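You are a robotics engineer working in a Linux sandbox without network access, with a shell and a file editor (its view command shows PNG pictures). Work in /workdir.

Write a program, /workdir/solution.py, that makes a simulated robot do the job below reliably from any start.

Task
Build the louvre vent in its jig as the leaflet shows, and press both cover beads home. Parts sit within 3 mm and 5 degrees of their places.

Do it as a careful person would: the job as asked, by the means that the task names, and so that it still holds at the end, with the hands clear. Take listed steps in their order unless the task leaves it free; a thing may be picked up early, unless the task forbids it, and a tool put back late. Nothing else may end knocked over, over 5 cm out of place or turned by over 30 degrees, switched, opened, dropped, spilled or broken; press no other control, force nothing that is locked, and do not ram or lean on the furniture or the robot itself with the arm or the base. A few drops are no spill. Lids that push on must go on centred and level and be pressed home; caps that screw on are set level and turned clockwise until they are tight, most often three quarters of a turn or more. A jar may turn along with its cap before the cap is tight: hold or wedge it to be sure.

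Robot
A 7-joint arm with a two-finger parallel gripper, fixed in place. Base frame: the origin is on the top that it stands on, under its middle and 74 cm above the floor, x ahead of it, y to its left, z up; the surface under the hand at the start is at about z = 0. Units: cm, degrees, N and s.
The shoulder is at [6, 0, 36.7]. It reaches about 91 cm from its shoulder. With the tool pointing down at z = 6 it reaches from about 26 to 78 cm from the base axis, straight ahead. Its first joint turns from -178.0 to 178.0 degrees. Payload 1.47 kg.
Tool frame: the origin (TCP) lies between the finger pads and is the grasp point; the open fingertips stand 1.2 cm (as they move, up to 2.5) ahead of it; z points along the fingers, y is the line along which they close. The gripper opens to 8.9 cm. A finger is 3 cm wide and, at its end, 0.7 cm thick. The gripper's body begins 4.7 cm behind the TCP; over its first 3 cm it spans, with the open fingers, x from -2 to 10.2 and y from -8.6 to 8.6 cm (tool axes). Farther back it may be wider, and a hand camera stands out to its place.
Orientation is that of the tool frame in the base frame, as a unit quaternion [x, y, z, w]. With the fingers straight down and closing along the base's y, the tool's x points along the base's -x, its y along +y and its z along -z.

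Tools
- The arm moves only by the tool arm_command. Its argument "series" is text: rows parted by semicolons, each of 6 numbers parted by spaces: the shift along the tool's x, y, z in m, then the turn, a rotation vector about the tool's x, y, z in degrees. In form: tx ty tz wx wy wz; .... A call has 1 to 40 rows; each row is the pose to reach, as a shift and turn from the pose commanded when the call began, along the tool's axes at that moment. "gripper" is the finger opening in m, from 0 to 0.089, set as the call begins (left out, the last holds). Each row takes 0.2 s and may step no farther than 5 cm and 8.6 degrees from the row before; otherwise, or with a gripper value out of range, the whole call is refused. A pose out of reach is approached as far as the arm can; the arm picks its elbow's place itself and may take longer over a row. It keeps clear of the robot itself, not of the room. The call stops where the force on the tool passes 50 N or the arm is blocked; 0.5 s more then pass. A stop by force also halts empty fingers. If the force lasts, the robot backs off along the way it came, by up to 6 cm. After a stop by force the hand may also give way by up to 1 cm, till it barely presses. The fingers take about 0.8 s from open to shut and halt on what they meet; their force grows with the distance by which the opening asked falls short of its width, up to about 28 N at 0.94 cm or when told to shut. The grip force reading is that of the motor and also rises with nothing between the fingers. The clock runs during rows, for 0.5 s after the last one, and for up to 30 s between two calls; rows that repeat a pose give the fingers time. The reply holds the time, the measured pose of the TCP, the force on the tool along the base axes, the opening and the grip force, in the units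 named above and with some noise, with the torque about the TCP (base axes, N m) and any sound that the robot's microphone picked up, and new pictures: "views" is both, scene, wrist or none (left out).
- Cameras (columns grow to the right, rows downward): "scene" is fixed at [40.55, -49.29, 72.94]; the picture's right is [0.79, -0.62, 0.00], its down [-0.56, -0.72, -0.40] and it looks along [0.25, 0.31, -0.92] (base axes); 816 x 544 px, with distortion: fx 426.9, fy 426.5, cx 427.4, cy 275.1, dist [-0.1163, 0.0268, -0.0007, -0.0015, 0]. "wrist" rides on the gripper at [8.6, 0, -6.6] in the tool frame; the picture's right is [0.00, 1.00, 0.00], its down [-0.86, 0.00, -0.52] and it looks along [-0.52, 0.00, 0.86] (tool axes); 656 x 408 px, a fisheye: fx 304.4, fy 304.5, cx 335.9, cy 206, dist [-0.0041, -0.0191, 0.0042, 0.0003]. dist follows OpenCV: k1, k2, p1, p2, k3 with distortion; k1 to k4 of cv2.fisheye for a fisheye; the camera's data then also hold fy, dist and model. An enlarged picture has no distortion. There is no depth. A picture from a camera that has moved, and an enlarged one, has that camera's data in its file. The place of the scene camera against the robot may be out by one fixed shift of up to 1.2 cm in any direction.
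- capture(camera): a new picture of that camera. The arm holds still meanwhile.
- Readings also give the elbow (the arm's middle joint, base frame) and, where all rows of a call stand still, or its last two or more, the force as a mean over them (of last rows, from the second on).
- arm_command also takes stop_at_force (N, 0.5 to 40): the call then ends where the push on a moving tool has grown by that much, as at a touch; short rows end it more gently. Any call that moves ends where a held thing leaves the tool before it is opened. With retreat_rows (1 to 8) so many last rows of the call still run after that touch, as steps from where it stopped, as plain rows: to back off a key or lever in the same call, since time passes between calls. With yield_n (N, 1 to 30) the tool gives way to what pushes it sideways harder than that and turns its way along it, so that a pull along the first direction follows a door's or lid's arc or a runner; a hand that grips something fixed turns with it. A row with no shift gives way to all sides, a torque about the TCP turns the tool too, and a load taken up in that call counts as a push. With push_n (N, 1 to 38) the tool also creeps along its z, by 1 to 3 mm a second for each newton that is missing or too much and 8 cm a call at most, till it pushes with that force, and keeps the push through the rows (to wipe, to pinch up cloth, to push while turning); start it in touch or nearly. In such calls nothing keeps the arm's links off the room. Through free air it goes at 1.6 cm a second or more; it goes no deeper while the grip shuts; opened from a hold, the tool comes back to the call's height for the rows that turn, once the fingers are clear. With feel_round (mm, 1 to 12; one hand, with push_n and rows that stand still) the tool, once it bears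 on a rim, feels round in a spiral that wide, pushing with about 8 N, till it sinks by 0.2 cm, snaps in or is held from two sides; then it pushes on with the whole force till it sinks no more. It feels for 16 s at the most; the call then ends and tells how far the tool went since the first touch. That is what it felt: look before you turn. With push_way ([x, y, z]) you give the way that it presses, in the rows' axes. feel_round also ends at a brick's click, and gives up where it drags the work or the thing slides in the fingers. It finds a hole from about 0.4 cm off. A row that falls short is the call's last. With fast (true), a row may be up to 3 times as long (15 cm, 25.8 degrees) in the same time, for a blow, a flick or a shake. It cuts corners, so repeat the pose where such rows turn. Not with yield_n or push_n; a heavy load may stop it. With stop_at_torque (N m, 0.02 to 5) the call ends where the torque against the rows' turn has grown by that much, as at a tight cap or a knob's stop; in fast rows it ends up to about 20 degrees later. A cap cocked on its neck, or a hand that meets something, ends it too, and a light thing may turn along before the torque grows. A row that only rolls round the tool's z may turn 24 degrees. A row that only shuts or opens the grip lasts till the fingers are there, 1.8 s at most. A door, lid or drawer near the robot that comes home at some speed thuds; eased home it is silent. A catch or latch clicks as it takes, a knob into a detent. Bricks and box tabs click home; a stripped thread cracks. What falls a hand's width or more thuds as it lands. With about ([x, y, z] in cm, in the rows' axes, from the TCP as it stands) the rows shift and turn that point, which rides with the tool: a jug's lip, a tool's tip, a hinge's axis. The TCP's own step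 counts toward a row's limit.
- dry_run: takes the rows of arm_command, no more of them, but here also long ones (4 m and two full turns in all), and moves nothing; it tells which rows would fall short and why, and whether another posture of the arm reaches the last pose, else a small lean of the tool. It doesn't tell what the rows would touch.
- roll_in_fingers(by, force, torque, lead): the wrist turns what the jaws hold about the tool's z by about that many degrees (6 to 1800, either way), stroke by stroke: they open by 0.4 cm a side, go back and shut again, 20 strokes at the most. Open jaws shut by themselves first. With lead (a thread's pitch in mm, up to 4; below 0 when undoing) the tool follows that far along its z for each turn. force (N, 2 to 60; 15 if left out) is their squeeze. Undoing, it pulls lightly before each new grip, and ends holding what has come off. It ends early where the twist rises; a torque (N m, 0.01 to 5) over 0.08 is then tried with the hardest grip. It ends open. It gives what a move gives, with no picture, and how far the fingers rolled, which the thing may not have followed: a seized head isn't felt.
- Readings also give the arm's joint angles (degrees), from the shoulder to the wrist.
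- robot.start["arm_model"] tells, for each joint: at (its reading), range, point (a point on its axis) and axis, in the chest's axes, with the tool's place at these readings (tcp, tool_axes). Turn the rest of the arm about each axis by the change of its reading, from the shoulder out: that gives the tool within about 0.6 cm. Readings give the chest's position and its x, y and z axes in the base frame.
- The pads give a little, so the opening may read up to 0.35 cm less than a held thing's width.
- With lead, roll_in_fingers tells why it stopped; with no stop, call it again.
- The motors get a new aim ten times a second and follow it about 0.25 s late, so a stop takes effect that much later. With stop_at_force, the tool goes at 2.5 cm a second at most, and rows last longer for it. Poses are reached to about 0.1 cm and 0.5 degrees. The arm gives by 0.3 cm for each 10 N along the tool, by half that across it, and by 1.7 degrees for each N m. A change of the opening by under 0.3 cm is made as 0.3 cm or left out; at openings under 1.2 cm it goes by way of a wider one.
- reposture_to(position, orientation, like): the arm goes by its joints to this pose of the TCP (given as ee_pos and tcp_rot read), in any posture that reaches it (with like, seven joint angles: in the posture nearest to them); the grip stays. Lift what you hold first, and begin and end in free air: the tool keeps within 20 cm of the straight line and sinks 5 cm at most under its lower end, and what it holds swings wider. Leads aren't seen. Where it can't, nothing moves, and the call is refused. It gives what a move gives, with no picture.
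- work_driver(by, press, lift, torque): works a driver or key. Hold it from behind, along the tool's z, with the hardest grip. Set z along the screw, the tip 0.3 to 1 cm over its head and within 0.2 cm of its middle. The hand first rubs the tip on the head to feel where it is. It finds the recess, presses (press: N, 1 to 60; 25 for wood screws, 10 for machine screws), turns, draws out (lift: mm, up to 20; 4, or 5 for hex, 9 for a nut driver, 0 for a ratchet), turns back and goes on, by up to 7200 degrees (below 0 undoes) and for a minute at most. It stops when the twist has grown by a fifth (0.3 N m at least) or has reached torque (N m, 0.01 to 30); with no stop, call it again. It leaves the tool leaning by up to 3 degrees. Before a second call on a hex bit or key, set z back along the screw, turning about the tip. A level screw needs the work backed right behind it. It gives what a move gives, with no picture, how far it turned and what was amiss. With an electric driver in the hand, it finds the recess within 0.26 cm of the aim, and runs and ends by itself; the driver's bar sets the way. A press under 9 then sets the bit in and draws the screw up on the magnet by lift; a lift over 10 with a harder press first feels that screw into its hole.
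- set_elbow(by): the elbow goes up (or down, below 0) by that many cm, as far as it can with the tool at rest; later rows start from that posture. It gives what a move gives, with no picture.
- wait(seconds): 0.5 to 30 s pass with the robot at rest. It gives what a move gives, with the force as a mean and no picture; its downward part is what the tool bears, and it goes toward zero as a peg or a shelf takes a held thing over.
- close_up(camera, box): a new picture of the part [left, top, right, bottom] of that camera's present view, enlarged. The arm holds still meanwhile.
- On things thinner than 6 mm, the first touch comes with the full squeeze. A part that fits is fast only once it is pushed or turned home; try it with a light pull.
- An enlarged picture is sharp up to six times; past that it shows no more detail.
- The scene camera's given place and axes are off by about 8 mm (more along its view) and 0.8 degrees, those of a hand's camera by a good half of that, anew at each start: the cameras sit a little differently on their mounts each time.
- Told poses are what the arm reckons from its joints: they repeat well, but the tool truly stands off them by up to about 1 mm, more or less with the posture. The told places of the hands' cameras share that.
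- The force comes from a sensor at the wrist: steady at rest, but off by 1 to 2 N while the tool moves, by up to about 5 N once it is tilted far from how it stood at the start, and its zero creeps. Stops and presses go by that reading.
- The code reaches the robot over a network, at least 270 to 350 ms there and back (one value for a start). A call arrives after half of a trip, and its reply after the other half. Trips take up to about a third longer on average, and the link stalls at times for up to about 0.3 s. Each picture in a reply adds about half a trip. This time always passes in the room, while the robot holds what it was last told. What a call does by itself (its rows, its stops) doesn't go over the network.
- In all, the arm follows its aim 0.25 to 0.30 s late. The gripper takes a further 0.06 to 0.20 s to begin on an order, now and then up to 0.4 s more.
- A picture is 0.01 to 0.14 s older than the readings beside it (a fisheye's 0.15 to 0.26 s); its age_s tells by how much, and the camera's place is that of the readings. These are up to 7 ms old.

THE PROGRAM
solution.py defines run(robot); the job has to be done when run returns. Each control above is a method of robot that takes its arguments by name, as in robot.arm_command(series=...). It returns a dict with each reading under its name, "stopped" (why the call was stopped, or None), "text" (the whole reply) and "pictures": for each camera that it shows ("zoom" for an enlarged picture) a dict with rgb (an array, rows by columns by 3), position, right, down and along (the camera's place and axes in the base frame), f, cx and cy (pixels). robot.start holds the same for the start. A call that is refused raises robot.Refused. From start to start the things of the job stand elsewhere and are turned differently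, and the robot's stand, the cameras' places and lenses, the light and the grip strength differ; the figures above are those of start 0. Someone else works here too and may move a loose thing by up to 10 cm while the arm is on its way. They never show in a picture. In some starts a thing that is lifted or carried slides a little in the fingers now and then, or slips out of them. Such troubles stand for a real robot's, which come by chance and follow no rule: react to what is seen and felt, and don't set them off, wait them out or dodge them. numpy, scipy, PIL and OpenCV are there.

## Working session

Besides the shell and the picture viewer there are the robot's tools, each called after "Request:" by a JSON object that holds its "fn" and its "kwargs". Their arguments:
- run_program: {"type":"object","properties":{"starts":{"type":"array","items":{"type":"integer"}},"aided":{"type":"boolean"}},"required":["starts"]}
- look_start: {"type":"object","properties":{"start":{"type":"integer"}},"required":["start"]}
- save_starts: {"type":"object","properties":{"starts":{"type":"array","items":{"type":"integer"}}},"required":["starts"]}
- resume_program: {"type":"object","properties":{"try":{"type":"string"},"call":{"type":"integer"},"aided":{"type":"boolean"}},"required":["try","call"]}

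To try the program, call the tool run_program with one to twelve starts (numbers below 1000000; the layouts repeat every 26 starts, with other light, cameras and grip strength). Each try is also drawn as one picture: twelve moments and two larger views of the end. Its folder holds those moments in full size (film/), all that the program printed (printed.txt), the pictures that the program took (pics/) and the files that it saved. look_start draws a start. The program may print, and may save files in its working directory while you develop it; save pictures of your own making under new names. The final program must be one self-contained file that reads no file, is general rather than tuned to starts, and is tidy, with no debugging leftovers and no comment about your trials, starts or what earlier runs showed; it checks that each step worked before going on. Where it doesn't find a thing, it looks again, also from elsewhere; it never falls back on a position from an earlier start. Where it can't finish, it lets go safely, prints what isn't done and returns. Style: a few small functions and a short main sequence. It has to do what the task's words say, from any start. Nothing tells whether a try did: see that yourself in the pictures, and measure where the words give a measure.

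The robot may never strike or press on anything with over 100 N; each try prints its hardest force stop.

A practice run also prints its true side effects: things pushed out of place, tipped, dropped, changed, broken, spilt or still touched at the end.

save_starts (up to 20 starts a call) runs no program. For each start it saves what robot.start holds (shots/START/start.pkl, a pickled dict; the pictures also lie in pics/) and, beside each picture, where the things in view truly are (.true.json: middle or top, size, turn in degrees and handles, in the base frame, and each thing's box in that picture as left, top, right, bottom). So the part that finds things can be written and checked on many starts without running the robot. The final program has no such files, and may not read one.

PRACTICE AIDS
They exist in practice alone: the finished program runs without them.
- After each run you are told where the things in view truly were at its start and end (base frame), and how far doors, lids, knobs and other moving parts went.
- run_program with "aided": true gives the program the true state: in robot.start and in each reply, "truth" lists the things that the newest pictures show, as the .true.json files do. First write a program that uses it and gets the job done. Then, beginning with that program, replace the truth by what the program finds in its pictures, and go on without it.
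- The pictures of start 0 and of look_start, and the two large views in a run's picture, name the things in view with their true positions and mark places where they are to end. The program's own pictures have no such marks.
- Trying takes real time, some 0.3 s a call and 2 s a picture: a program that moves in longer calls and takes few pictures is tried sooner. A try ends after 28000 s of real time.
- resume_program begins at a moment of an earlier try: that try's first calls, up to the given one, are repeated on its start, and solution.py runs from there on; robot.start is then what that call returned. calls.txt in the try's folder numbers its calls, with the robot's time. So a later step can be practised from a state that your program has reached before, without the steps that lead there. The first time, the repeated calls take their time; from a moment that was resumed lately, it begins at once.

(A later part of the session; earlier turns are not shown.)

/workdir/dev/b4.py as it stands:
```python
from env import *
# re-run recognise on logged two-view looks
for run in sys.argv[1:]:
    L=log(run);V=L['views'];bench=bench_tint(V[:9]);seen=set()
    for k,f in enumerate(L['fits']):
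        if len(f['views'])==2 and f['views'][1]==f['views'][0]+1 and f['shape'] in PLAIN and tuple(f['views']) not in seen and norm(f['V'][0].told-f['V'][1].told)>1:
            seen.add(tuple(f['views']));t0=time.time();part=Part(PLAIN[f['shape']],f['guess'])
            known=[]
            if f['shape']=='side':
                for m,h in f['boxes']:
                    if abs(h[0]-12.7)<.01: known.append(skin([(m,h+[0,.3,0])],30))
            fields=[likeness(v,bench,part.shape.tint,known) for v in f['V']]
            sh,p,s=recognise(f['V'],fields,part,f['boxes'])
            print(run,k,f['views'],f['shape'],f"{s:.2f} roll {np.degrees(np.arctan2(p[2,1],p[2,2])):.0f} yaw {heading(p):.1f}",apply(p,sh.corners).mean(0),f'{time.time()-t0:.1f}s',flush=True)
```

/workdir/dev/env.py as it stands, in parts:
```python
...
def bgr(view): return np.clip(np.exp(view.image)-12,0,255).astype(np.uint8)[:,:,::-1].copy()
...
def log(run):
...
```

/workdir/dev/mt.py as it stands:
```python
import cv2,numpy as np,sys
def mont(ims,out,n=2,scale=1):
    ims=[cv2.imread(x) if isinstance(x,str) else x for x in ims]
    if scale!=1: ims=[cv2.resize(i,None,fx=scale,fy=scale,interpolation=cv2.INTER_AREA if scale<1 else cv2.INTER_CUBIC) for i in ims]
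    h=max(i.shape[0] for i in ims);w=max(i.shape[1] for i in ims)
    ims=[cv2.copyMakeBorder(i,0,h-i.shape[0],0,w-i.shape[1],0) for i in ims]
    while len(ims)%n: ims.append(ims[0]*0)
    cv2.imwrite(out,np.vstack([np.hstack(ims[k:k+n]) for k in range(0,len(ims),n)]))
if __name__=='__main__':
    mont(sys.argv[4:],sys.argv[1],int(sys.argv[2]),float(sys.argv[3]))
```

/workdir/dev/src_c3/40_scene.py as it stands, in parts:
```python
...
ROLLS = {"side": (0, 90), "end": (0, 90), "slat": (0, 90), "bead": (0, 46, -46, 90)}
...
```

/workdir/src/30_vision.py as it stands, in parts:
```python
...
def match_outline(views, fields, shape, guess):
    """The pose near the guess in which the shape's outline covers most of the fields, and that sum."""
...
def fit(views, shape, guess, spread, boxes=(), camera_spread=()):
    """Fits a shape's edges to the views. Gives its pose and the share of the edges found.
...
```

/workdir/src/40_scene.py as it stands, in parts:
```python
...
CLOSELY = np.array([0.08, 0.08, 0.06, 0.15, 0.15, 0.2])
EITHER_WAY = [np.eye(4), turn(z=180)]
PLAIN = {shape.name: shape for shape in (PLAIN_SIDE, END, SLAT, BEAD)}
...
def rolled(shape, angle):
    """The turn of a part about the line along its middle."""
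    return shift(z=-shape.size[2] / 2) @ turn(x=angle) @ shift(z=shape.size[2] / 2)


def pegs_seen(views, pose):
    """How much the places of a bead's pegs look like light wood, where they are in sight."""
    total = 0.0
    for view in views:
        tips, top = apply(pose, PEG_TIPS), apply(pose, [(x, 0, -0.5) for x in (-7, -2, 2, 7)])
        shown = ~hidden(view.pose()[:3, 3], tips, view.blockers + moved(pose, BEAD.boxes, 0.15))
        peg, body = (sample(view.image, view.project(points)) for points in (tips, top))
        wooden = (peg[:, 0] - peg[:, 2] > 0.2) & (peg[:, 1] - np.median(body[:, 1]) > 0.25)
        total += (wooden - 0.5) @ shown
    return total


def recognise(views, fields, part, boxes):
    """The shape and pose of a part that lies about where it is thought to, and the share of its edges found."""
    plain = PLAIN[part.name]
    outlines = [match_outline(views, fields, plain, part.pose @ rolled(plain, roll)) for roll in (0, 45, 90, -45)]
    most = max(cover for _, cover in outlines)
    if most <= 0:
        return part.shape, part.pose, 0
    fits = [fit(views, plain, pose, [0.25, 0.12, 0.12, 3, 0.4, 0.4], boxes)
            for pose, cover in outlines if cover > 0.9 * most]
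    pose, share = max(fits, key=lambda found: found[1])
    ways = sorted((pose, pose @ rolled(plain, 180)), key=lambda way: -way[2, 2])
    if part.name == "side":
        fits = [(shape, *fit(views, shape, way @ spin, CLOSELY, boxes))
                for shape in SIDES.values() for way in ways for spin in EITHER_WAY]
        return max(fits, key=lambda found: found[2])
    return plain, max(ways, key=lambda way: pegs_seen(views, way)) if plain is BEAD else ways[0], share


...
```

```bash
cd /workdir && grep -v "fit#" runs/017_start6/log.txt | cut -c1-200 | sed -n 1,190p
```

```text
== side call 47 t=113.8
 locate c53 t124.7 side [31.84 23.72  1.96] yaw 175.7 roll 0 pitch -0.1
 grip c54 t130.6 3.60 -> 3.55
 touch c58 t143.3 left 0.05 [ 0.03  0.04 -0.02  0.06  0.13 -0.09] F[0. 0. 0.]
 grip c59 t145.2 0.00 -> 2.21
 pick c60 t147.7 grasp [ 0.   -0.   -0.56  0.    0.    0.  ] to [42.2  -2.45  4.77] roll 0
 sight c69 t164.0 slid [ 0.04 -0.03 -0.02  0.01 -0.14  0.03] seat [ 0.02  0.02 -0.05 -0.06 -0.05 -0.03]
 touch c71 t169.0 left 0.05 [-0.04  0.03 -0.02  0.01  0.04 -0.03] F[-0.3  0.3 -1.2]
 touch c72 t172.4 left 0.08 [-0.03 -0.05  0.06  0.09  0.07 -0.03] F[-4.5 -1.   3. ]
 grip c74 t176.5 2.90 -> 2.83
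 release c75 t178.4 
 deviation c77 t179.7 [ 0.13 -0.01  0.16  0.01 -0.15 -0.01]
 grip c78 t182.7 0.00 -> 0.0
 touch c82 t189.1 left 0.22 [ 0.02  0.04  0.22  0.08  0.08 -0.26] F[-2.2  0.7  6.2]
 grip c84 t193.1 3.00 -> 3.0
 push_on c84 t193.1 
 deviation c86 t194.4 [ 0.14  0.    0.18  0.01 -0.14 -0.02]
 grip c87 t197.3 0.00 -> 0.0
 touch c91 t203.8 left 0.20 [-0.02  0.01  0.2   0.08  0.08 -0.26] F[-2.1  0.8  6.1]
 grip c93 t207.8 3.00 -> 3.0
 push_on c93 t207.8 
 deviation c95 t209.1 [ 0.13  0.    0.11  0.02 -0.01 -0.02]
== side call 96 t=211.4
 locate c102 t219.8 side [29.02 17.13  2.01] yaw -6.5 roll 0 pitch 0.1
 grip c103 t226.6 3.60 -> 3.6
 touch c107 t236.1 left 0.05 [-0.04 -0.01  0.04 -0.02  0.07  0.02] F[0.6 0.6 1.1]
 grip c108 t237.9 0.00 -> 2.21
 pick c109 t240.4 grasp [  1.23  -0.    -0.48   0.   -30.    -0.  ] to [27.88 -2.48  4.77] roll 0
 sight c116 t249.9 slid [-0.09 -0.03 -0.08 -0.02  0.11 -0.05] seat [ 0.05 -0.05 -0.06 -0.12 -0.03 -0.19]
 touch c118 t254.8 left 0.06 [-0.05  0.01  0.03  0.09 -0.02  0.05] F[ 0.2  1.3 -1.2]
 touch c119 t258.1 left 0.07 [ 0.01  0.04  0.05 -0.16 -0.12  0.03] F[ 0.4  1.  -0.8]
 grip c121 t261.1 2.90 -> 2.88
 release c122 t263.2 
 deviation c124 t264.5 [ 0.12 -0.05  0.06 -0.02 -0.14 -0.23]
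== end call 125 t=266.8
 locate c131 t276.6 end [ 12.36 -27.91   1.97] yaw 147.1 roll 0 pitch -0.0
 grip c132 t279.2 3.20 -> 3.17
 touch c136 t288.8 left 0.02 [ 0.    0.01  0.02  0.16 -0.01 -0.1 ] F[0.1 0.6 0.7]
 grip c137 t290.7 0.00 -> 1.8
 pick c138 t293.1 grasp [  1.64  -0.    -0.61   0.   -15.     0.  ] to [ 35.06 -13.68   4.8 ] roll 0
 sight c146 t302.1 slid [ 0.01 -0.06 -0.01  0.03  0.04 -0.07] seat [ 0.02 -0.03 -0.02 -0.03  0.12  0.  ]
   STOP 148 arm_command stopped in row 5: the force on the tool changed by as much as was asked; the commanded pose now lies on the row's line, as far along as the tool got [-0.1, 0.0, 0.3]
 touch c148 t307.0 left 0.67 [ 0.17 -0.05  0.64 -0.1  -0.02 -0.15] F[-0.1  0.   0.3]
 sight c154 t312.3 slid [ 0.02 -0.06  0.    0.06 -0.03 -0.02] seat [ 0.01 -0.01 -0.   -0.04  0.14 -0.  ]
 touch c156 t318.0 left 0.06 [ 0.03 -0.03  0.04  0.13 -0.22  0.11] F[ 0.2  0.2 -0.4]
 touch c157 t322.2 left 0.06 [ 0.04 -0.01  0.04  0.13 -0.1   0.11] F[ 0.   0.3 -0.2]
 grip c159 t325.2 2.50 -> 2.52
 release c160 t327.3 
 deviation c162 t328.6 [ 0.03 -0.    0.06 -0.    0.06  0.16]
== end call 163 t=331.0
 locate c169 t341.6 end [ 16.91 -45.56   1.92] yaw 11.4 roll 0 pitch 0.1
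 grip c170 t344.8 3.20 -> 3.19
 touch c174 t356.7 left 0.02 [-0.02  0.01 -0.    0.05  0.08 -0.  ] F[-0.3  0.   0. ]
 grip c175 t358.6 0.00 -> 1.8
 pick c176 t361.0 grasp [ 1.   -0.   -0.57  0.    0.    0.  ] to [35.03  8.72  4.8 ] roll 0
 sight c185 t373.8 slid [-0.01 -0.06 -0.01  0.01  0.03  0.13] seat [ 0.06 -0.01  0.01  0.12  0.07 -0.08]
   STOP 187 arm_command stopped in row 5: the force on the tool changed by as much as was asked; the commanded pose now lies on the row's line, as far along as the tool got [-0.3, -0.2, -0.5]
 touch c187 t378.8 left 0.59 [-0.01 -0.05  0.58 -0.01 -0.03 -0.12] F[-0.3 -0.2 -0.5]
 sight c193 t384.0 slid [-0.02 -0.07 -0.    0.02  0.02  0.14] seat [ 0.06 -0.03  0.02  0.15  0.09 -0.11]
   STOP 195 arm_command stopped in row 6: the force on the tool changed by as much as was asked; the commanded pose now lies on the row's line, as far along as the tool got [-0.3, 0.0, -0.6]
 touch c195 t388.9 left 0.68 [-0.05  0.03  0.67  0.01 -0.07  0.04] F[-0.3  0.  -0.6]
 sight c201 t394.1 slid [-0.03 -0.07 -0.    0.02 -0.19  0.1 ] seat [ 0.05 -0.03  0.01  0.12  0.07 -0.12]
 touch c203 t399.9 left 0.05 [-0.01 -0.05  0.01 -0.01 -0.26  0.01] F[-0.5  0.  -0.6]
 touch c204 t404.3 left 0.06 [-0.02 -0.04  0.04 -0.01 -0.26  0.01] F[-0.5 -0.1 -0.8]
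 grip c206 t407.6 2.50 -> 2.52
 release c207 t409.6 
 deviation c209 t411.0 [ 0.04  0.01  0.05 -0.   -0.16 -0.07]
== slat call 210 t=413.2
 grip c211 t416.1 2.00 -> 1.99
 touch c215 t426.2 left 0.10 [ 0.07 -0.03  0.07  0.21 -0.12 -0.  ] F[-0.3  0.  -0.1]
 grip c216 t428.1 0.00 -> 0.6
 pick c217 t430.6 grasp [ 1.   -0.   -1.35  0.   -0.   -0.  ] to [ 35.06 -13.38   6.72] roll 40
 sight c224 t439.6 slid [ 0.03  0.02  0.01 -0.    0.01 -0.03] seat [-0.03 -0.03 -0.09 -0.07  0.03 -0.01]
 touch c226 t444.6 left 0.03 [ 0.03 -0.01 -0.01  0.05  0.13 -0.2 ] F[ 0.6  1.4 -0.1]
 touch c227 t446.8 left 0.06 [ 0.06 -0.   -0.02  0.05 -0.02 -0.14] F[ 0.3  1.9 -0.1]
 grip c229 t449.8 1.30 -> 1.27
 release c230 t451.9 
 deviation c232 t453.2 [-0.   -0.02  0.06  0.    0.   -0.06]
== slat call 233 t=456.6
 grip c234 t459.7 2.00 -> 1.99
 touch c238 t467.9 left 0.07 [ 0.06 -0.03 -0.01 -0.03 -0.01  0.12] F[-0.5 -0.2  0.4]
 grip c239 t469.8 0.00 -> 0.6
 pick c240 t472.3 grasp [ 1.   -0.   -1.35  0.   -0.   -0.  ] to [35.05 -8.48  4.58] roll 40
 sight c247 t481.1 slid [-0.09  0.02 -0.04 -0.03  0.5  -0.06] seat [-0.02 -0.04 -0.07 -0.06 -0.01 -0.02]
 touch c249 t486.3 left 0.03 [-0.03 -0.02 -0.   -0.2  -0.04 -0.22] F[0.6 1.7 0. ]
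 touch c250 t491.3 left 0.25 [-0.06 -0.04  0.24 -0.2   0.43 -0.17] F[-4.6 -0.6  6.6]
 grip c252 t494.8 1.30 -> 1.27
 release c253 t496.9 
 deviation c255 t498.2 [ 0.   -0.02  0.06 -0.    0.   -0.08]
== slat call 256 t=500.6
 grip c257 t503.5 2.00 -> 1.99
 touch c261 t511.7 left 0.06 [ 0.06  0.02  0.    0.1  -0.22  0.01] F[-0.5 -0.1  0.1]
 grip c262 t513.7 0.00 -> 0.6
 pick c263 t516.2 grasp [ 1.   -0.   -1.35  0.    0.    0.  ] to [35.05 -5.38  4.58] roll 40
 sight c270 t528.2 slid [ 0.06 -0.05 -0.01  0.   -0.   -0.01] seat [ 0.01 -0.11  0.03 -0.05  0.08 -0.04]
 touch c272 t533.2 left 0.07 [-0.04  0.05 -0.02 -0.19  0.07 -0.12] F[ 0.5  1.2 -0.3]
 touch c273 t538.3 left 0.04 [-0.03  0.   -0.03 -0.19  0.03 -0.23] F[0.1 1.9 0.6]
 grip c275 t541.3 1.30 -> 1.27
 release c276 t543.4 
 deviation c278 t544.8 [-0.   -0.01  0.06  0.   -0.    0.03]
== slat call 279 t=547.1
 grip c280 t549.9 2.00 -> 1.99
 touch c284 t561.4 left 0.10 [ 0.1  -0.03 -0.   -0.04  0.13  0.03] F[-0.4  0.   0.3]
 grip c285 t563.3 0.00 -> 0.6
 pick c286 t565.8 grasp [ 1.   -0.   -1.35  0.    0.    0.  ] to [35.04 -2.28  4.58] roll 40
 sight c293 t577.8 slid [ 0.09 -0.02 -0.02 -0.    0.11 -0.02] seat [ 0.03 -0.03  0.03 -0.06  0.08 -0.05]
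   STOP 295 arm_command stopped in row 8: the force on the tool changed by as much as was asked; the commanded pose now lies on the row's line, as far along as the tool got [-0.3, 0.5, 0.3]
 touch c295 t582.4 left 0.56 [-0.09  0.04  0.55  0.06 -0.16  0.26] F[-0.3  0.5  0.3]
 sight c300 t587.6 slid [ 0.12 -0.04 -0.04  0.    0.17 -0.01] seat [ 0.03 -0.04  0.02 -0.07  0.06 -0.03]
   STOP 302 arm_command stopped in row 7: the force on the tool changed by as much as was asked; the commanded pose now lies on the row's line, as far along as the tool got [0.1, 1.0, 1.1]
 touch c302 t592.2 left 0.54 [-0.1   0.    0.53  0.05 -0.12  0.14] F[0.1 1.  1.1]
 sight c307 t597.4 slid [ 0.08 -0.05 -0.08  0.03  0.33  0.04] seat [ 0.01 -0.06  0.01 -0.07  0.07 -0.03]
   STOP 309 arm_command stopped in row 7: the force on the tool changed by as much as was asked; the commanded pose now lies on the row's line, as far along as the tool got [-0.2, 1.1, 0.0]
 touch c309 t602.2 left 0.48 [-0.11 -0.01  0.46  0.01 -0.19  0.26] F[-0.2  1.1  0. ]
 sight c314 t607.4 slid [ 0.06 -0.05 -0.53  0.21 -3.04  0.09] seat [ 0.02 -0.07  0.01 -0.09  0.06 -0.03]
 touch c316 t612.8 left 0.06 [-0.04  0.03 -0.03 -0.07 -0.12  0.04] F[0.1 1.3 0. ]
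 touch c317 t617.9 left 0.07 [-0.04  0.04  0.04 -0.07 -0.12  0.04] F[0.5 2.1 1.3]
 grip c319 t620.9 1.30 -> 1.27
 release c320 t622.8 
 deviation c322 t624.1 [ 0.   -0.01  0.07  0.   -0.   -0.01]
== slat call 323 t=626.4
 grip c324 t629.2 2.00 -> 1.99
 touch c328 t640.4 left 0.03 [ 0.01  0.    0.03  0.1  -0.1  -0.23] F[-0.5 -0.1  0.2]
 grip c329 t642.3 0.00 -> 0.6
 pick c330 t644.8 grasp [ 1.   -0.   -1.35  0.    0.    0.  ] to [35.04  0.82  4.58] roll 40
 sight c337 t656.7 slid [ 0.06 -0.04 -0.01  0.   -0.04 -0.01] seat [ 0.05 -0.09 -0.01 -0.02  0.   -0.04]
 touch c339 t661.6 left 0.05 [-0.05  0.01 -0.02 -0.16  0.07 -0.23] F[ 0.1  1.5 -0.1]
 touch c340 t666.7 left 0.05 [-0.03  0.02  0.04 -0.16  0.   -0.09] F[-0.1  1.7  0.7]
 grip c342 t669.7 1.30 -> 1.27
 release c343 t671.8 
 deviation c345 t673.1 [ 0.   -0.    0.06  0.   -0.   -0.07]
== slat call 346 t=675.6
 grip c347 t678.3 2.00 -> 1.99
 touch c351 t689.7 left 0.10 [ 0.09 -0.01  0.03 -0.04 -0.    0.13] F[-0.5 -0.1  0.7]
 grip c352 t691.6 0.00 -> 0.6
 pick c353 t694.0 grasp [ 1.   -0.   -1.35  0.    0.    0.  ] to [35.03  3.92  4.58] roll 40
 sight c360 t706.0 slid [ 0.12 -0.04 -0.02  0.   -0.05 -0.  ] seat [ 0.03 -0.06  0.01  0.01  0.01 -0.02]
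 touch c362 t711.0 left 0.04 [-0.04  0.01  0.    0.02  0.05 -0.24] F[0.  1.3 0. ]
 touch c363 t716.0 left 0.20 [-0.09  0.03  0.17  0.13  0.46 -0.14] F[ 0.2 -1.5  3.8]
 grip c365 t719.5 1.30 -> 1.27
 release c366 t721.3 
 deviation c368 t722.6 [ 0.    0.    0.07  0.   -0.01 -0.05]
== bead call 369 t=725.0
 locate c377 t739.8 bead [29.24 47.38  1.29] yaw 153.2 roll 0 pitch -0.1
 grip c378 t745.3 3.60 -> 3.6
 touch c382 t755.1 left 0.02 [-0.    0.01  0.01 -0.11 -0.06  0.11] F[-1.4  0.  -0.3]
 grip c383 t757.0 0.00 -> 2.21
 pick c384 t759.5 grasp [  5.88  -0.    -2.1    0.   -30.    -0.  ] to [27.92 -2.5   5.85] roll 0
 sight c392 t771.2 slid [-0.01 -0.04 -0.36  0.04 -3.52  0.07] seat [ 0.04 -0.01 -0.    0.   -0.04 -0.07]
   STOP 394 arm_command stopped in row 5: the force on the tool changed by as much as was asked; the commanded pose now lies on the row's line, as far along as the tool got [1.2, 1.6, 0.5]
 touch c394 t776.0 left 0.49 [ 0.1   0.23  0.43 -1.11  0.06 -0.79] F[1.2 1.6 0.5]
PRINT Mishap with a bead: the picture does not show it and its place clearly.
   STOP 405 arm_command stopped in row 8: the held thing left the tool; the commanded pose is now the measured one [-1.6, -0.1, -0.4]
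 touch c405 t794.1 left 8.38 [ 4.24 -0.05  7.22 -0.22  0.22  0.06] F[-1.6 -0.1 -0.4]
 grip c406 t796.0 2.90 -> 2.88
 release c407 t798.1 
 let_go c408 t799.4 
 locate c451 t867.5 bead [40.07 31.32  1.59] yaw 0.1 roll 0 pitch 0.1
 grip c452 t872.0 3.60 -> 3.6
 touch c456 t882.1 left 0.05 [-0.05  0.02  0.01  0.19 -0.1   0.09] F[0.  0.7 1.5]
 grip c457 t884.4 0.00 -> 2.21
   STOP 458 arm_command stopped in row 8: the held thing left the tool; the commanded pose is now the measured one [-0.2, 0.4, 1.2]
PRINT Mishap with a bead: the hand was stopped (stopped in row 8: the held thing left the tool; the commanded pose is now the measured one).
 let_go c460 t889.2 
 locate c504 t961.4 bead [31.48 50.54  0.47] yaw 150.0 roll 180 pitch -0.0
PRINT Mishap with a bead: there is no way to take the bead from where it lies.
 let_go c506 t968.6 
 locate c512 t977.6 bead [31.46 50.53  0.5 ] yaw 149.9 roll 180 pitch -0.0
 grip c513 t983.5 3.60 -> 3.6
 touch c517 t992.8 left 0.05 [-0.01  0.02 -0.05  0.17  0.09 -0.18] F[-0.5 -0.1  0.6]
 grip c518 t994.7 0.00 -> 2.21
 pick c519 t997.2 grasp [   7.5    -0.      2.68 -180.      0.      0.  ] to [31.05 -6.03  5.84] roll -108
 touch c526 t1011.0 left 0.06 [ 0.03  0.04 -0.03 -0.06 -0.19 -0.23] F[ 0.8  2.5 -0.5]
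   STOP 527 arm_command stopped in row 16: the force on the tool changed by as much as was asked; the commanded pose now lies on the row's line, as far along as the tool got [0.9, 2.3, -0.3]
 touch c527 t1015.1 left 0.49 [ 0.02 -0.47  0.14 -0.06 -0.07 -0.  ] F[ 0.9  2.3 -0.3]
 grip c528 t1016.7 2.90 -> 2.88
 release c529 t1018.8 
 put_down c529 t1018.8 
 locate c571 t1086.0 bead [41.02 28.11  0.42] yaw 3.9 roll 180 pitch -0.0
PRINT Mishap with a bead: there is no way to take the bead from where it lies.
 let_go c573 t1091.8 
 locate c579 t1099.9 bead [41.02 28.12  0.55] yaw 3.9 roll 180 pitch 0.0
 grip c580 t1104.6 2.90 -> 2.88
 touch c584 t1117.9 left 0.08 [ 0.05  0.06  0.01  0.1  -0.11  0.01] F[-0.8 -0.1  0.8]
 grip c585 t1119.7 0.00 -> 2.21
 pick c586 t1122.2 grasp [   7.5    -0.      2.68 -180.      0.      0.  ] to [31.05 -6.03  5.84] roll -108
   STOP 594 arm_command stopped in row 11: the force on the tool changed by as much as was asked; the commanded pose now lies on the row's line, as far along as the tool got [0.4, 2.2, 1.4]
 touch c594 t1140.7 left 1.15 [ 0.04 -1.09  0.38 -0.22  0.09 -0.03] F[0.4 2.2 1.4]
   STOP 595 arm_command stopped in row 2: the force on the tool changed by as much as was asked; the commanded pose now lies on the row's line, as far along as the tool got [0.7, 1.9, 0.8]
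 touch c595 t1142.0 left 3.25 [ 0.03 -3.08  1.05 -0.22  0.09 -0.03] F[0.7 1.9 0.8]
```

```bash
cd /workdir && grep -v "fit#" runs/017_start5/log.txt | cut -c1-200 | sed -n '/== bead/,$p'; grep -E "sight|PRINT|==" runs/017_start5/log.txt | cut -c1-160
```

```text
== bead call 426 t=831.1
 locate c435 t846.6 bead [41.13 39.56  1.36] yaw 35.5 roll -1 pitch -1.1
 grip c436 t850.1 3.60 -> 3.6
 touch c440 t860.4 left 0.13 [ 0.12  0.03  0.03 -0.06 -0.38  0.12] F[-0.5 -0.3  0.3]
 grip c441 t862.2 0.00 -> 2.19
 pick c442 t864.7 grasp [  8.14  -0.    -1.98   0.   -15.     0.  ] to [27.89 -7.53  5.85] roll 0
 sight c451 t878.5 slid [ 0.09 -0.01  0.06  0.03  0.03 -0.16] seat [0.04 0.03 0.01 0.   0.   0.01]
 touch c453 t883.4 left 0.09 [ 0.09  0.01 -0.03  0.11  0.14 -0.01] F[-1.8  0.6  0.2]
 touch c454 t884.8 left 0.10 [ 0.09  0.   -0.01  0.28  0.31  0.05] F[-1.8  2.3  0.9]
 grip c456 t887.8 2.90 -> 2.87
 release c457 t889.7 
 deviation c459 t891.0 [-0.04  0.07 -0.08  0.01  0.04 -0.01]
 grip c460 t893.8 0.00 -> 0.0
   STOP 463 arm_command stopped in row 13: the force on the tool changed by as much as was asked; the commanded pose now lies on the row's line, as far along as the tool got [-1.4, -0.2, 1.5]
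 touch c463 t899.9 left 0.43 [ 0.25  0.02  0.35  0.14  0.18 -0.12] F[-1.4 -0.2  1.5]
   HEARD 464 snap
 push c464 t901.9 z 8.65 F[-7.4  6.4 38.6]
 grip c466 t905.1 0.00 -> 0.0
   STOP 470 arm_command stopped in row 12: the force on the tool changed by as much as was asked; the commanded pose now lies on the row's line, as far along as the tool got [-0.9, -0.2, 0.9]
 touch c470 t916.6 left 0.35 [ 0.11  0.05  0.33  0.08 -0.08  0.08] F[-0.9 -0.2  0.9]
 push c471 t918.6 z 8.23 F[-5.4  1.  37.6]
 press_home c472 t920.3 
== bead call 473 t=921.6
 locate c479 t933.5 bead [40.03 26.25  1.6 ] yaw 0.0 roll 0 pitch 0.1
 grip c480 t937.2 3.60 -> 3.6
 touch c484 t947.2 left 0.07 [-0.03  0.05  0.03 -0.04 -0.15  0.01] F[-0.7 -0.3  0.2]
 grip c485 t949.2 0.00 -> 2.19
 pick c486 t951.7 grasp [ 4.65 -0.   -1.68  0.    0.    0.  ] to [42.13 -7.53  5.85] roll 0
 sight c494 t962.6 slid [ 0.01 -0.02  0.02 -0.   -0.04  0.01] seat [ 0.05  0.01  0.01  0.04 -0.01 -0.  ]
 touch c496 t967.0 left 0.05 [ 0.02  0.03  0.03  0.04 -0.2   0.01] F[-1.4 -0.2  0.2]
 touch c497 t968.4 left 0.04 [ 0.03  0.    0.03  0.04 -0.03  0.01] F[-1.2 -0.6  0.5]
 grip c499 t971.4 2.90 -> 2.87
 release c500 t973.5 
 deviation c502 t974.9 [ 0.13  0.08  0.05  0.01 -0.02 -0.01]
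 grip c503 t977.6 0.00 -> 0.0
   STOP 506 arm_command stopped in row 12: the force on the tool changed by as much as was asked; the commanded pose now lies on the row's line, as far along as the tool got [-0.6, -0.1, 1.2]
 touch c506 t983.4 left 0.45 [ 0.03  0.05  0.45 -0.   -0.    0.  ] F[-0.6 -0.1  1.2]
   HEARD 507 snap
 push c507 t985.4 z 8.27 F[-12.4   4.9  36.9]
 grip c509 t988.5 0.00 -> 0.0
   STOP 512 arm_command stopped in row 12: the force on the tool changed by as much as was asked; the commanded pose now lies on the row's line, as far along as the tool got [-0.5, -0.3, 0.2]
 touch c512 t995.2 left 0.33 [-0.08  0.06  0.32 -0.   -0.    0.  ] F[-0.5 -0.3  0.2]
 push c513 t997.3 z 8.26 F[-12.3   1.8  38.8]
 press_home c514 t999.0 
PRINT The vent is built and both beads have snapped home.
 let_go c516 t1001.9 
cam [-0.01  0.37 -0.86 -0.43 -0.24 -0.6 ] t 1001.9
== side call 44 t=105.8
 sight c66 t150.2 slid [-0.    0.03 -0.01 -0.   -0.14  0.04] seat [-0.05  0.04 -0.03 -0.14 -0.08 -0.  ]
== side call 75 t=167.8
 sight c95 t207.3 slid [-0.06 -0.03 -0.1   0.04 -0.07 -0.15] seat [ 0.01 -0.03 -0.06 -0.05 -0.02 -0.11]
== end call 104 t=224.3
 sight c125 t260.1 slid [ 0.   -0.05 -0.05 -0.    0.    0.01] seat [ 0.04 -0.06  0.02 -0.13  0.06  0.08]
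== end call 143 t=293.6
 sight c165 t330.6 slid [ 0.02 -0.04  0.   -0.01  0.16  0.11] seat [ 0.07 -0.03  0.02  0.07  0.07 -0.08]
== slat call 174 t=349.2
 sight c188 t375.3 slid [-0.12 -0.01  0.13 -0.12  1.51 -0.05] seat [-0.01 -0.04 -0.02 -0.1   0.   -0.02]
 sight c195 t385.5 slid [-0.12 -0.    0.13 -0.11  1.53 -0.06] seat [ 0.02 -0.   -0.04 -0.09  0.05 -0.04]
== slat call 204 t=403.9
 sight c218 t427.7 slid [-0.06 -0.02 -0.    0.03  0.17 -0.09] seat [ 0.01 -0.04 -0.06 -0.13  0.01 -0.07]
== slat call 227 t=446.8
 sight c241 t472.1 slid [-0.02 -0.   -0.   -0.    0.01  0.  ] seat [ 0.02 -0.05  0.01 -0.14  0.04 -0.06]
== slat call 250 t=490.9
 sight c264 t515.5 slid [-0.11 -0.03  0.1   0.09  1.56 -0.19] seat [ 0.01 -0.04  0.01 -0.14  0.05 -0.08]
 sight c271 t526.0 slid [-0.12 -0.03  0.1   0.09  1.61 -0.19] seat [ 0.01 -0.05 -0.   -0.14  0.05 -0.01]
 sight c278 t536.0 slid [-0.12 -0.03  0.1   0.11  1.63 -0.4 ] seat [ 0.01 -0.01 -0.   -0.12  0.04 -0.02]
 sight c286 t551.2 slid [ 0.44 -0.05  0.01  0.09 -1.19 -0.31] seat [ 0.03 -0.01 -0.01 -0.14  0.09 -0.03]
 sight c294 t566.5 slid [ 0.42 -0.04  0.01  0.1  -1.19 -0.3 ] seat [ 0.02 -0.05  0.   -0.09 -0.   -0.05]
 sight c302 t581.7 slid [ 0.42 -0.03 -0.01  0.1  -1.45 -0.26] seat [ 0.03 -0.02  0.02 -0.11  0.02 -0.01]
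PRINT Mishap with a slat: it does not go in.
 sight c371 t715.6 slid [-0.14 -0.02  0.56 -0.08  1.49 -0.24] seat [ 0.01 -0.03  0.01 -0.12  0.   -0.06]
== slat call 380 t=734.4
 sight c394 t763.5 slid [ 0.08 -0.03  0.02  0.    0.02 -0.02] seat [ 0.03 -0.02  0.01 -0.09  0.06  0.03]
== slat call 403 t=782.2
 sight c417 t812.4 slid [ 0.11 -0.02 -0.    0.   -0.11 -0.  ] seat [ 0.02 -0.01 -0.01 -0.07  0.02 -0.01]
== bead call 426 t=831.1
 sight c451 t878.5 slid [ 0.09 -0.01  0.06  0.03  0.03 -0.16] seat [0.04 0.03 0.01 0.   0.   0.01]
== bead call 473 t=921.6
 sight c494 t962.6 slid [ 0.01 -0.02  0.02 -0.   -0.04  0.01] seat [ 0.05  0.01  0.01  0.04 -0.01 -0.  ]
PRINT The vent is built and both beads have snapped home.
```

```bash
cd /workdir && cp -r src dev/src_c4 && python3 - <<'P'
import re
def sub(f,a,b,n=1):
    s=open(f).read();assert s.count(a)>=1,(f,a);open(f,'w').write(s.replace(a,b) if n==0 else s.replace(a,b,n))
f='src/40_scene.py'
sub(f,'''    outlines = [match_outline(views, fields, plain, part.pose @ rolled(plain, roll)) for roll in (0, 45, 90, -45)]
    most = max(cover for _, cover in outlines)
    if most <= 0:
        return part.shape, part.pose, 0
    fits = [fit(views, plain, pose, [0.25, 0.12, 0.12, 3, 0.4, 0.4], boxes)
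            for pose, cover in outlines if cover > 0.9 * most]
    pose, share = max(fits, key=lambda found: found[1])
''','''    outline, cover = max((match_outline(views, fields, plain, part.pose @ rolled(plain, roll)) for roll in ROLLS),
                         key=lambda match: match[1])
    if cover <= 0:
        return part.shape, part.pose, 0
    guesses = [outline, part.pose] + [outline @ rolled(plain, roll - roll_of(outline)) for roll in ROLLS]
    pose, share = max((fit(views, plain, guess, [0.3, 0.2, 0.2, 2, 0.5, 0.5], boxes) for guess in guesses),
                      key=lambda found: found[1])
''')
sub(f,'''def pegs_seen(''','''def roll_of(pose):
    return np.degrees(np.arctan2(pose[2, 1], pose[2, 2]))


def pegs_seen(''')
sub(f,'''EITHER_WAY = [''','''ROLLS = (0, 45, 90, -45)
EITHER_WAY = [''')
P
python3 dev/b4.py 017_start6 017_start5
```

```text
017_start6 0 [14, 15] side 0.97 roll -0 yaw 175.7 [31.84 23.72  1.96] 4.7s
017_start6 22 [21, 22] side 0.97 roll 0 yaw -6.5 [29.02 17.13  2.01] 4.6s
017_start6 38 [26, 27] end 0.98 roll 0 yaw 147.1 [ 12.36 -27.91   1.97] 2.3s
017_start6 47 [34, 35] end 0.90 roll -0 yaw 11.4 [ 16.91 -45.56   1.92] 2.4s
017_start6 115 [65, 66] bead 0.95 roll -0 yaw 153.2 [29.24 47.38  1.29] 2.6s
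017_start6 129 [70, 71] bead 0.94 roll 170 yaw 149.9 [31.47 50.53  0.51] 2.3s
017_start6 137 [81, 82] bead 0.96 roll -0 yaw 0.1 [40.07 31.32  1.59] 2.6s
017_start6 139 [84, 85] bead 0.96 roll 180 yaw 3.9 [41.   28.11  0.48] 2.7s
017_start6 150 [95, 96] bead 0.95 roll 180 yaw 150.0 [31.48 50.54  0.47] 2.6s
017_start6 151 [97, 98] bead 0.96 roll 180 yaw 149.9 [31.46 50.53  0.5 ] 2.6s
017_start6 153 [100, 101] bead 0.95 roll -90 yaw 0.7 [31.18 -6.95  5.82] 2.2s
017_start6 165 [111, 112] bead 0.96 roll 180 yaw 3.9 [41.01 28.11  0.43] 2.3s
017_start6 166 [113, 114] bead 0.95 roll 180 yaw 3.9 [41.02 28.12  0.55] 2.2s
017_start6 168 [116, 117] bead 0.60 roll 90 yaw -0.9 [33.1  -6.97 11.05] 2.1s
017_start6 180 [127, 128] bead 0.36 roll -44 yaw 128.4 [29.36 -1.8  -1.06] 1.8s
017_start6 189 [138, 139] bead 0.60 roll -1 yaw 5.1 [30.   -5.    5.01] 2.1s
017_start6 198 [140, 141] bead 0.65 roll -1 yaw 4.8 [19.61 -5.63  4.6 ] 2.2s
017_start6 209 [151, 152] bead 0.75 roll 44 yaw 158.4 [30.39 -5.95  0.32] 1.6s
017_start6 216 [162, 163] bead 0.54 roll -13 yaw 12.8 [24.89 -5.9   3.35] 1.8s
017_start5 0 [14, 15] side 0.96 roll -0 yaw -175.6 [38.64 20.64  2.02] 2.7s
017_start5 16 [19, 20] side 0.96 roll 0 yaw -2.2 [31.8  11.67  2.06] 2.8s
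017_start5 34 [24, 25] end 0.95 roll 0 yaw 95.5 [ 26.13 -38.36   2.  ] 1.4s
017_start5 44 [31, 32] end 0.97 roll 0 yaw 106.5 [ 18.41 -29.81   2.02] 1.5s
017_start5 122 [54, 55] slat 0.64 roll -44 yaw 0.5 [ 40.08 -41.55   3.33] 1.6s
017_start5 131 [65, 66] slat 0.84 roll -0 yaw 0.6 [ 39.81 -39.82   2.56] 1.6s
017_start5 158 [76, 77] bead 0.95 roll -0 yaw 35.5 [41.13 39.56  1.36] 1.9s
017_start5 169 [81, 82] bead 0.94 roll -0 yaw 0.0 [40.03 26.25  1.6 ] 2.0s
```

```bash
cd /workdir/dev && python3 - <<'P'
from env import *
L=log('017_start6');L5=log('017_start5')
mont([bgr(L['views'][k]) for k in (116,117,151)]+[bgr(L5['views'][k]) for k in (54,55,65)],'/workdir/pics/m.png',3)
P
```

```text
(no output)
```

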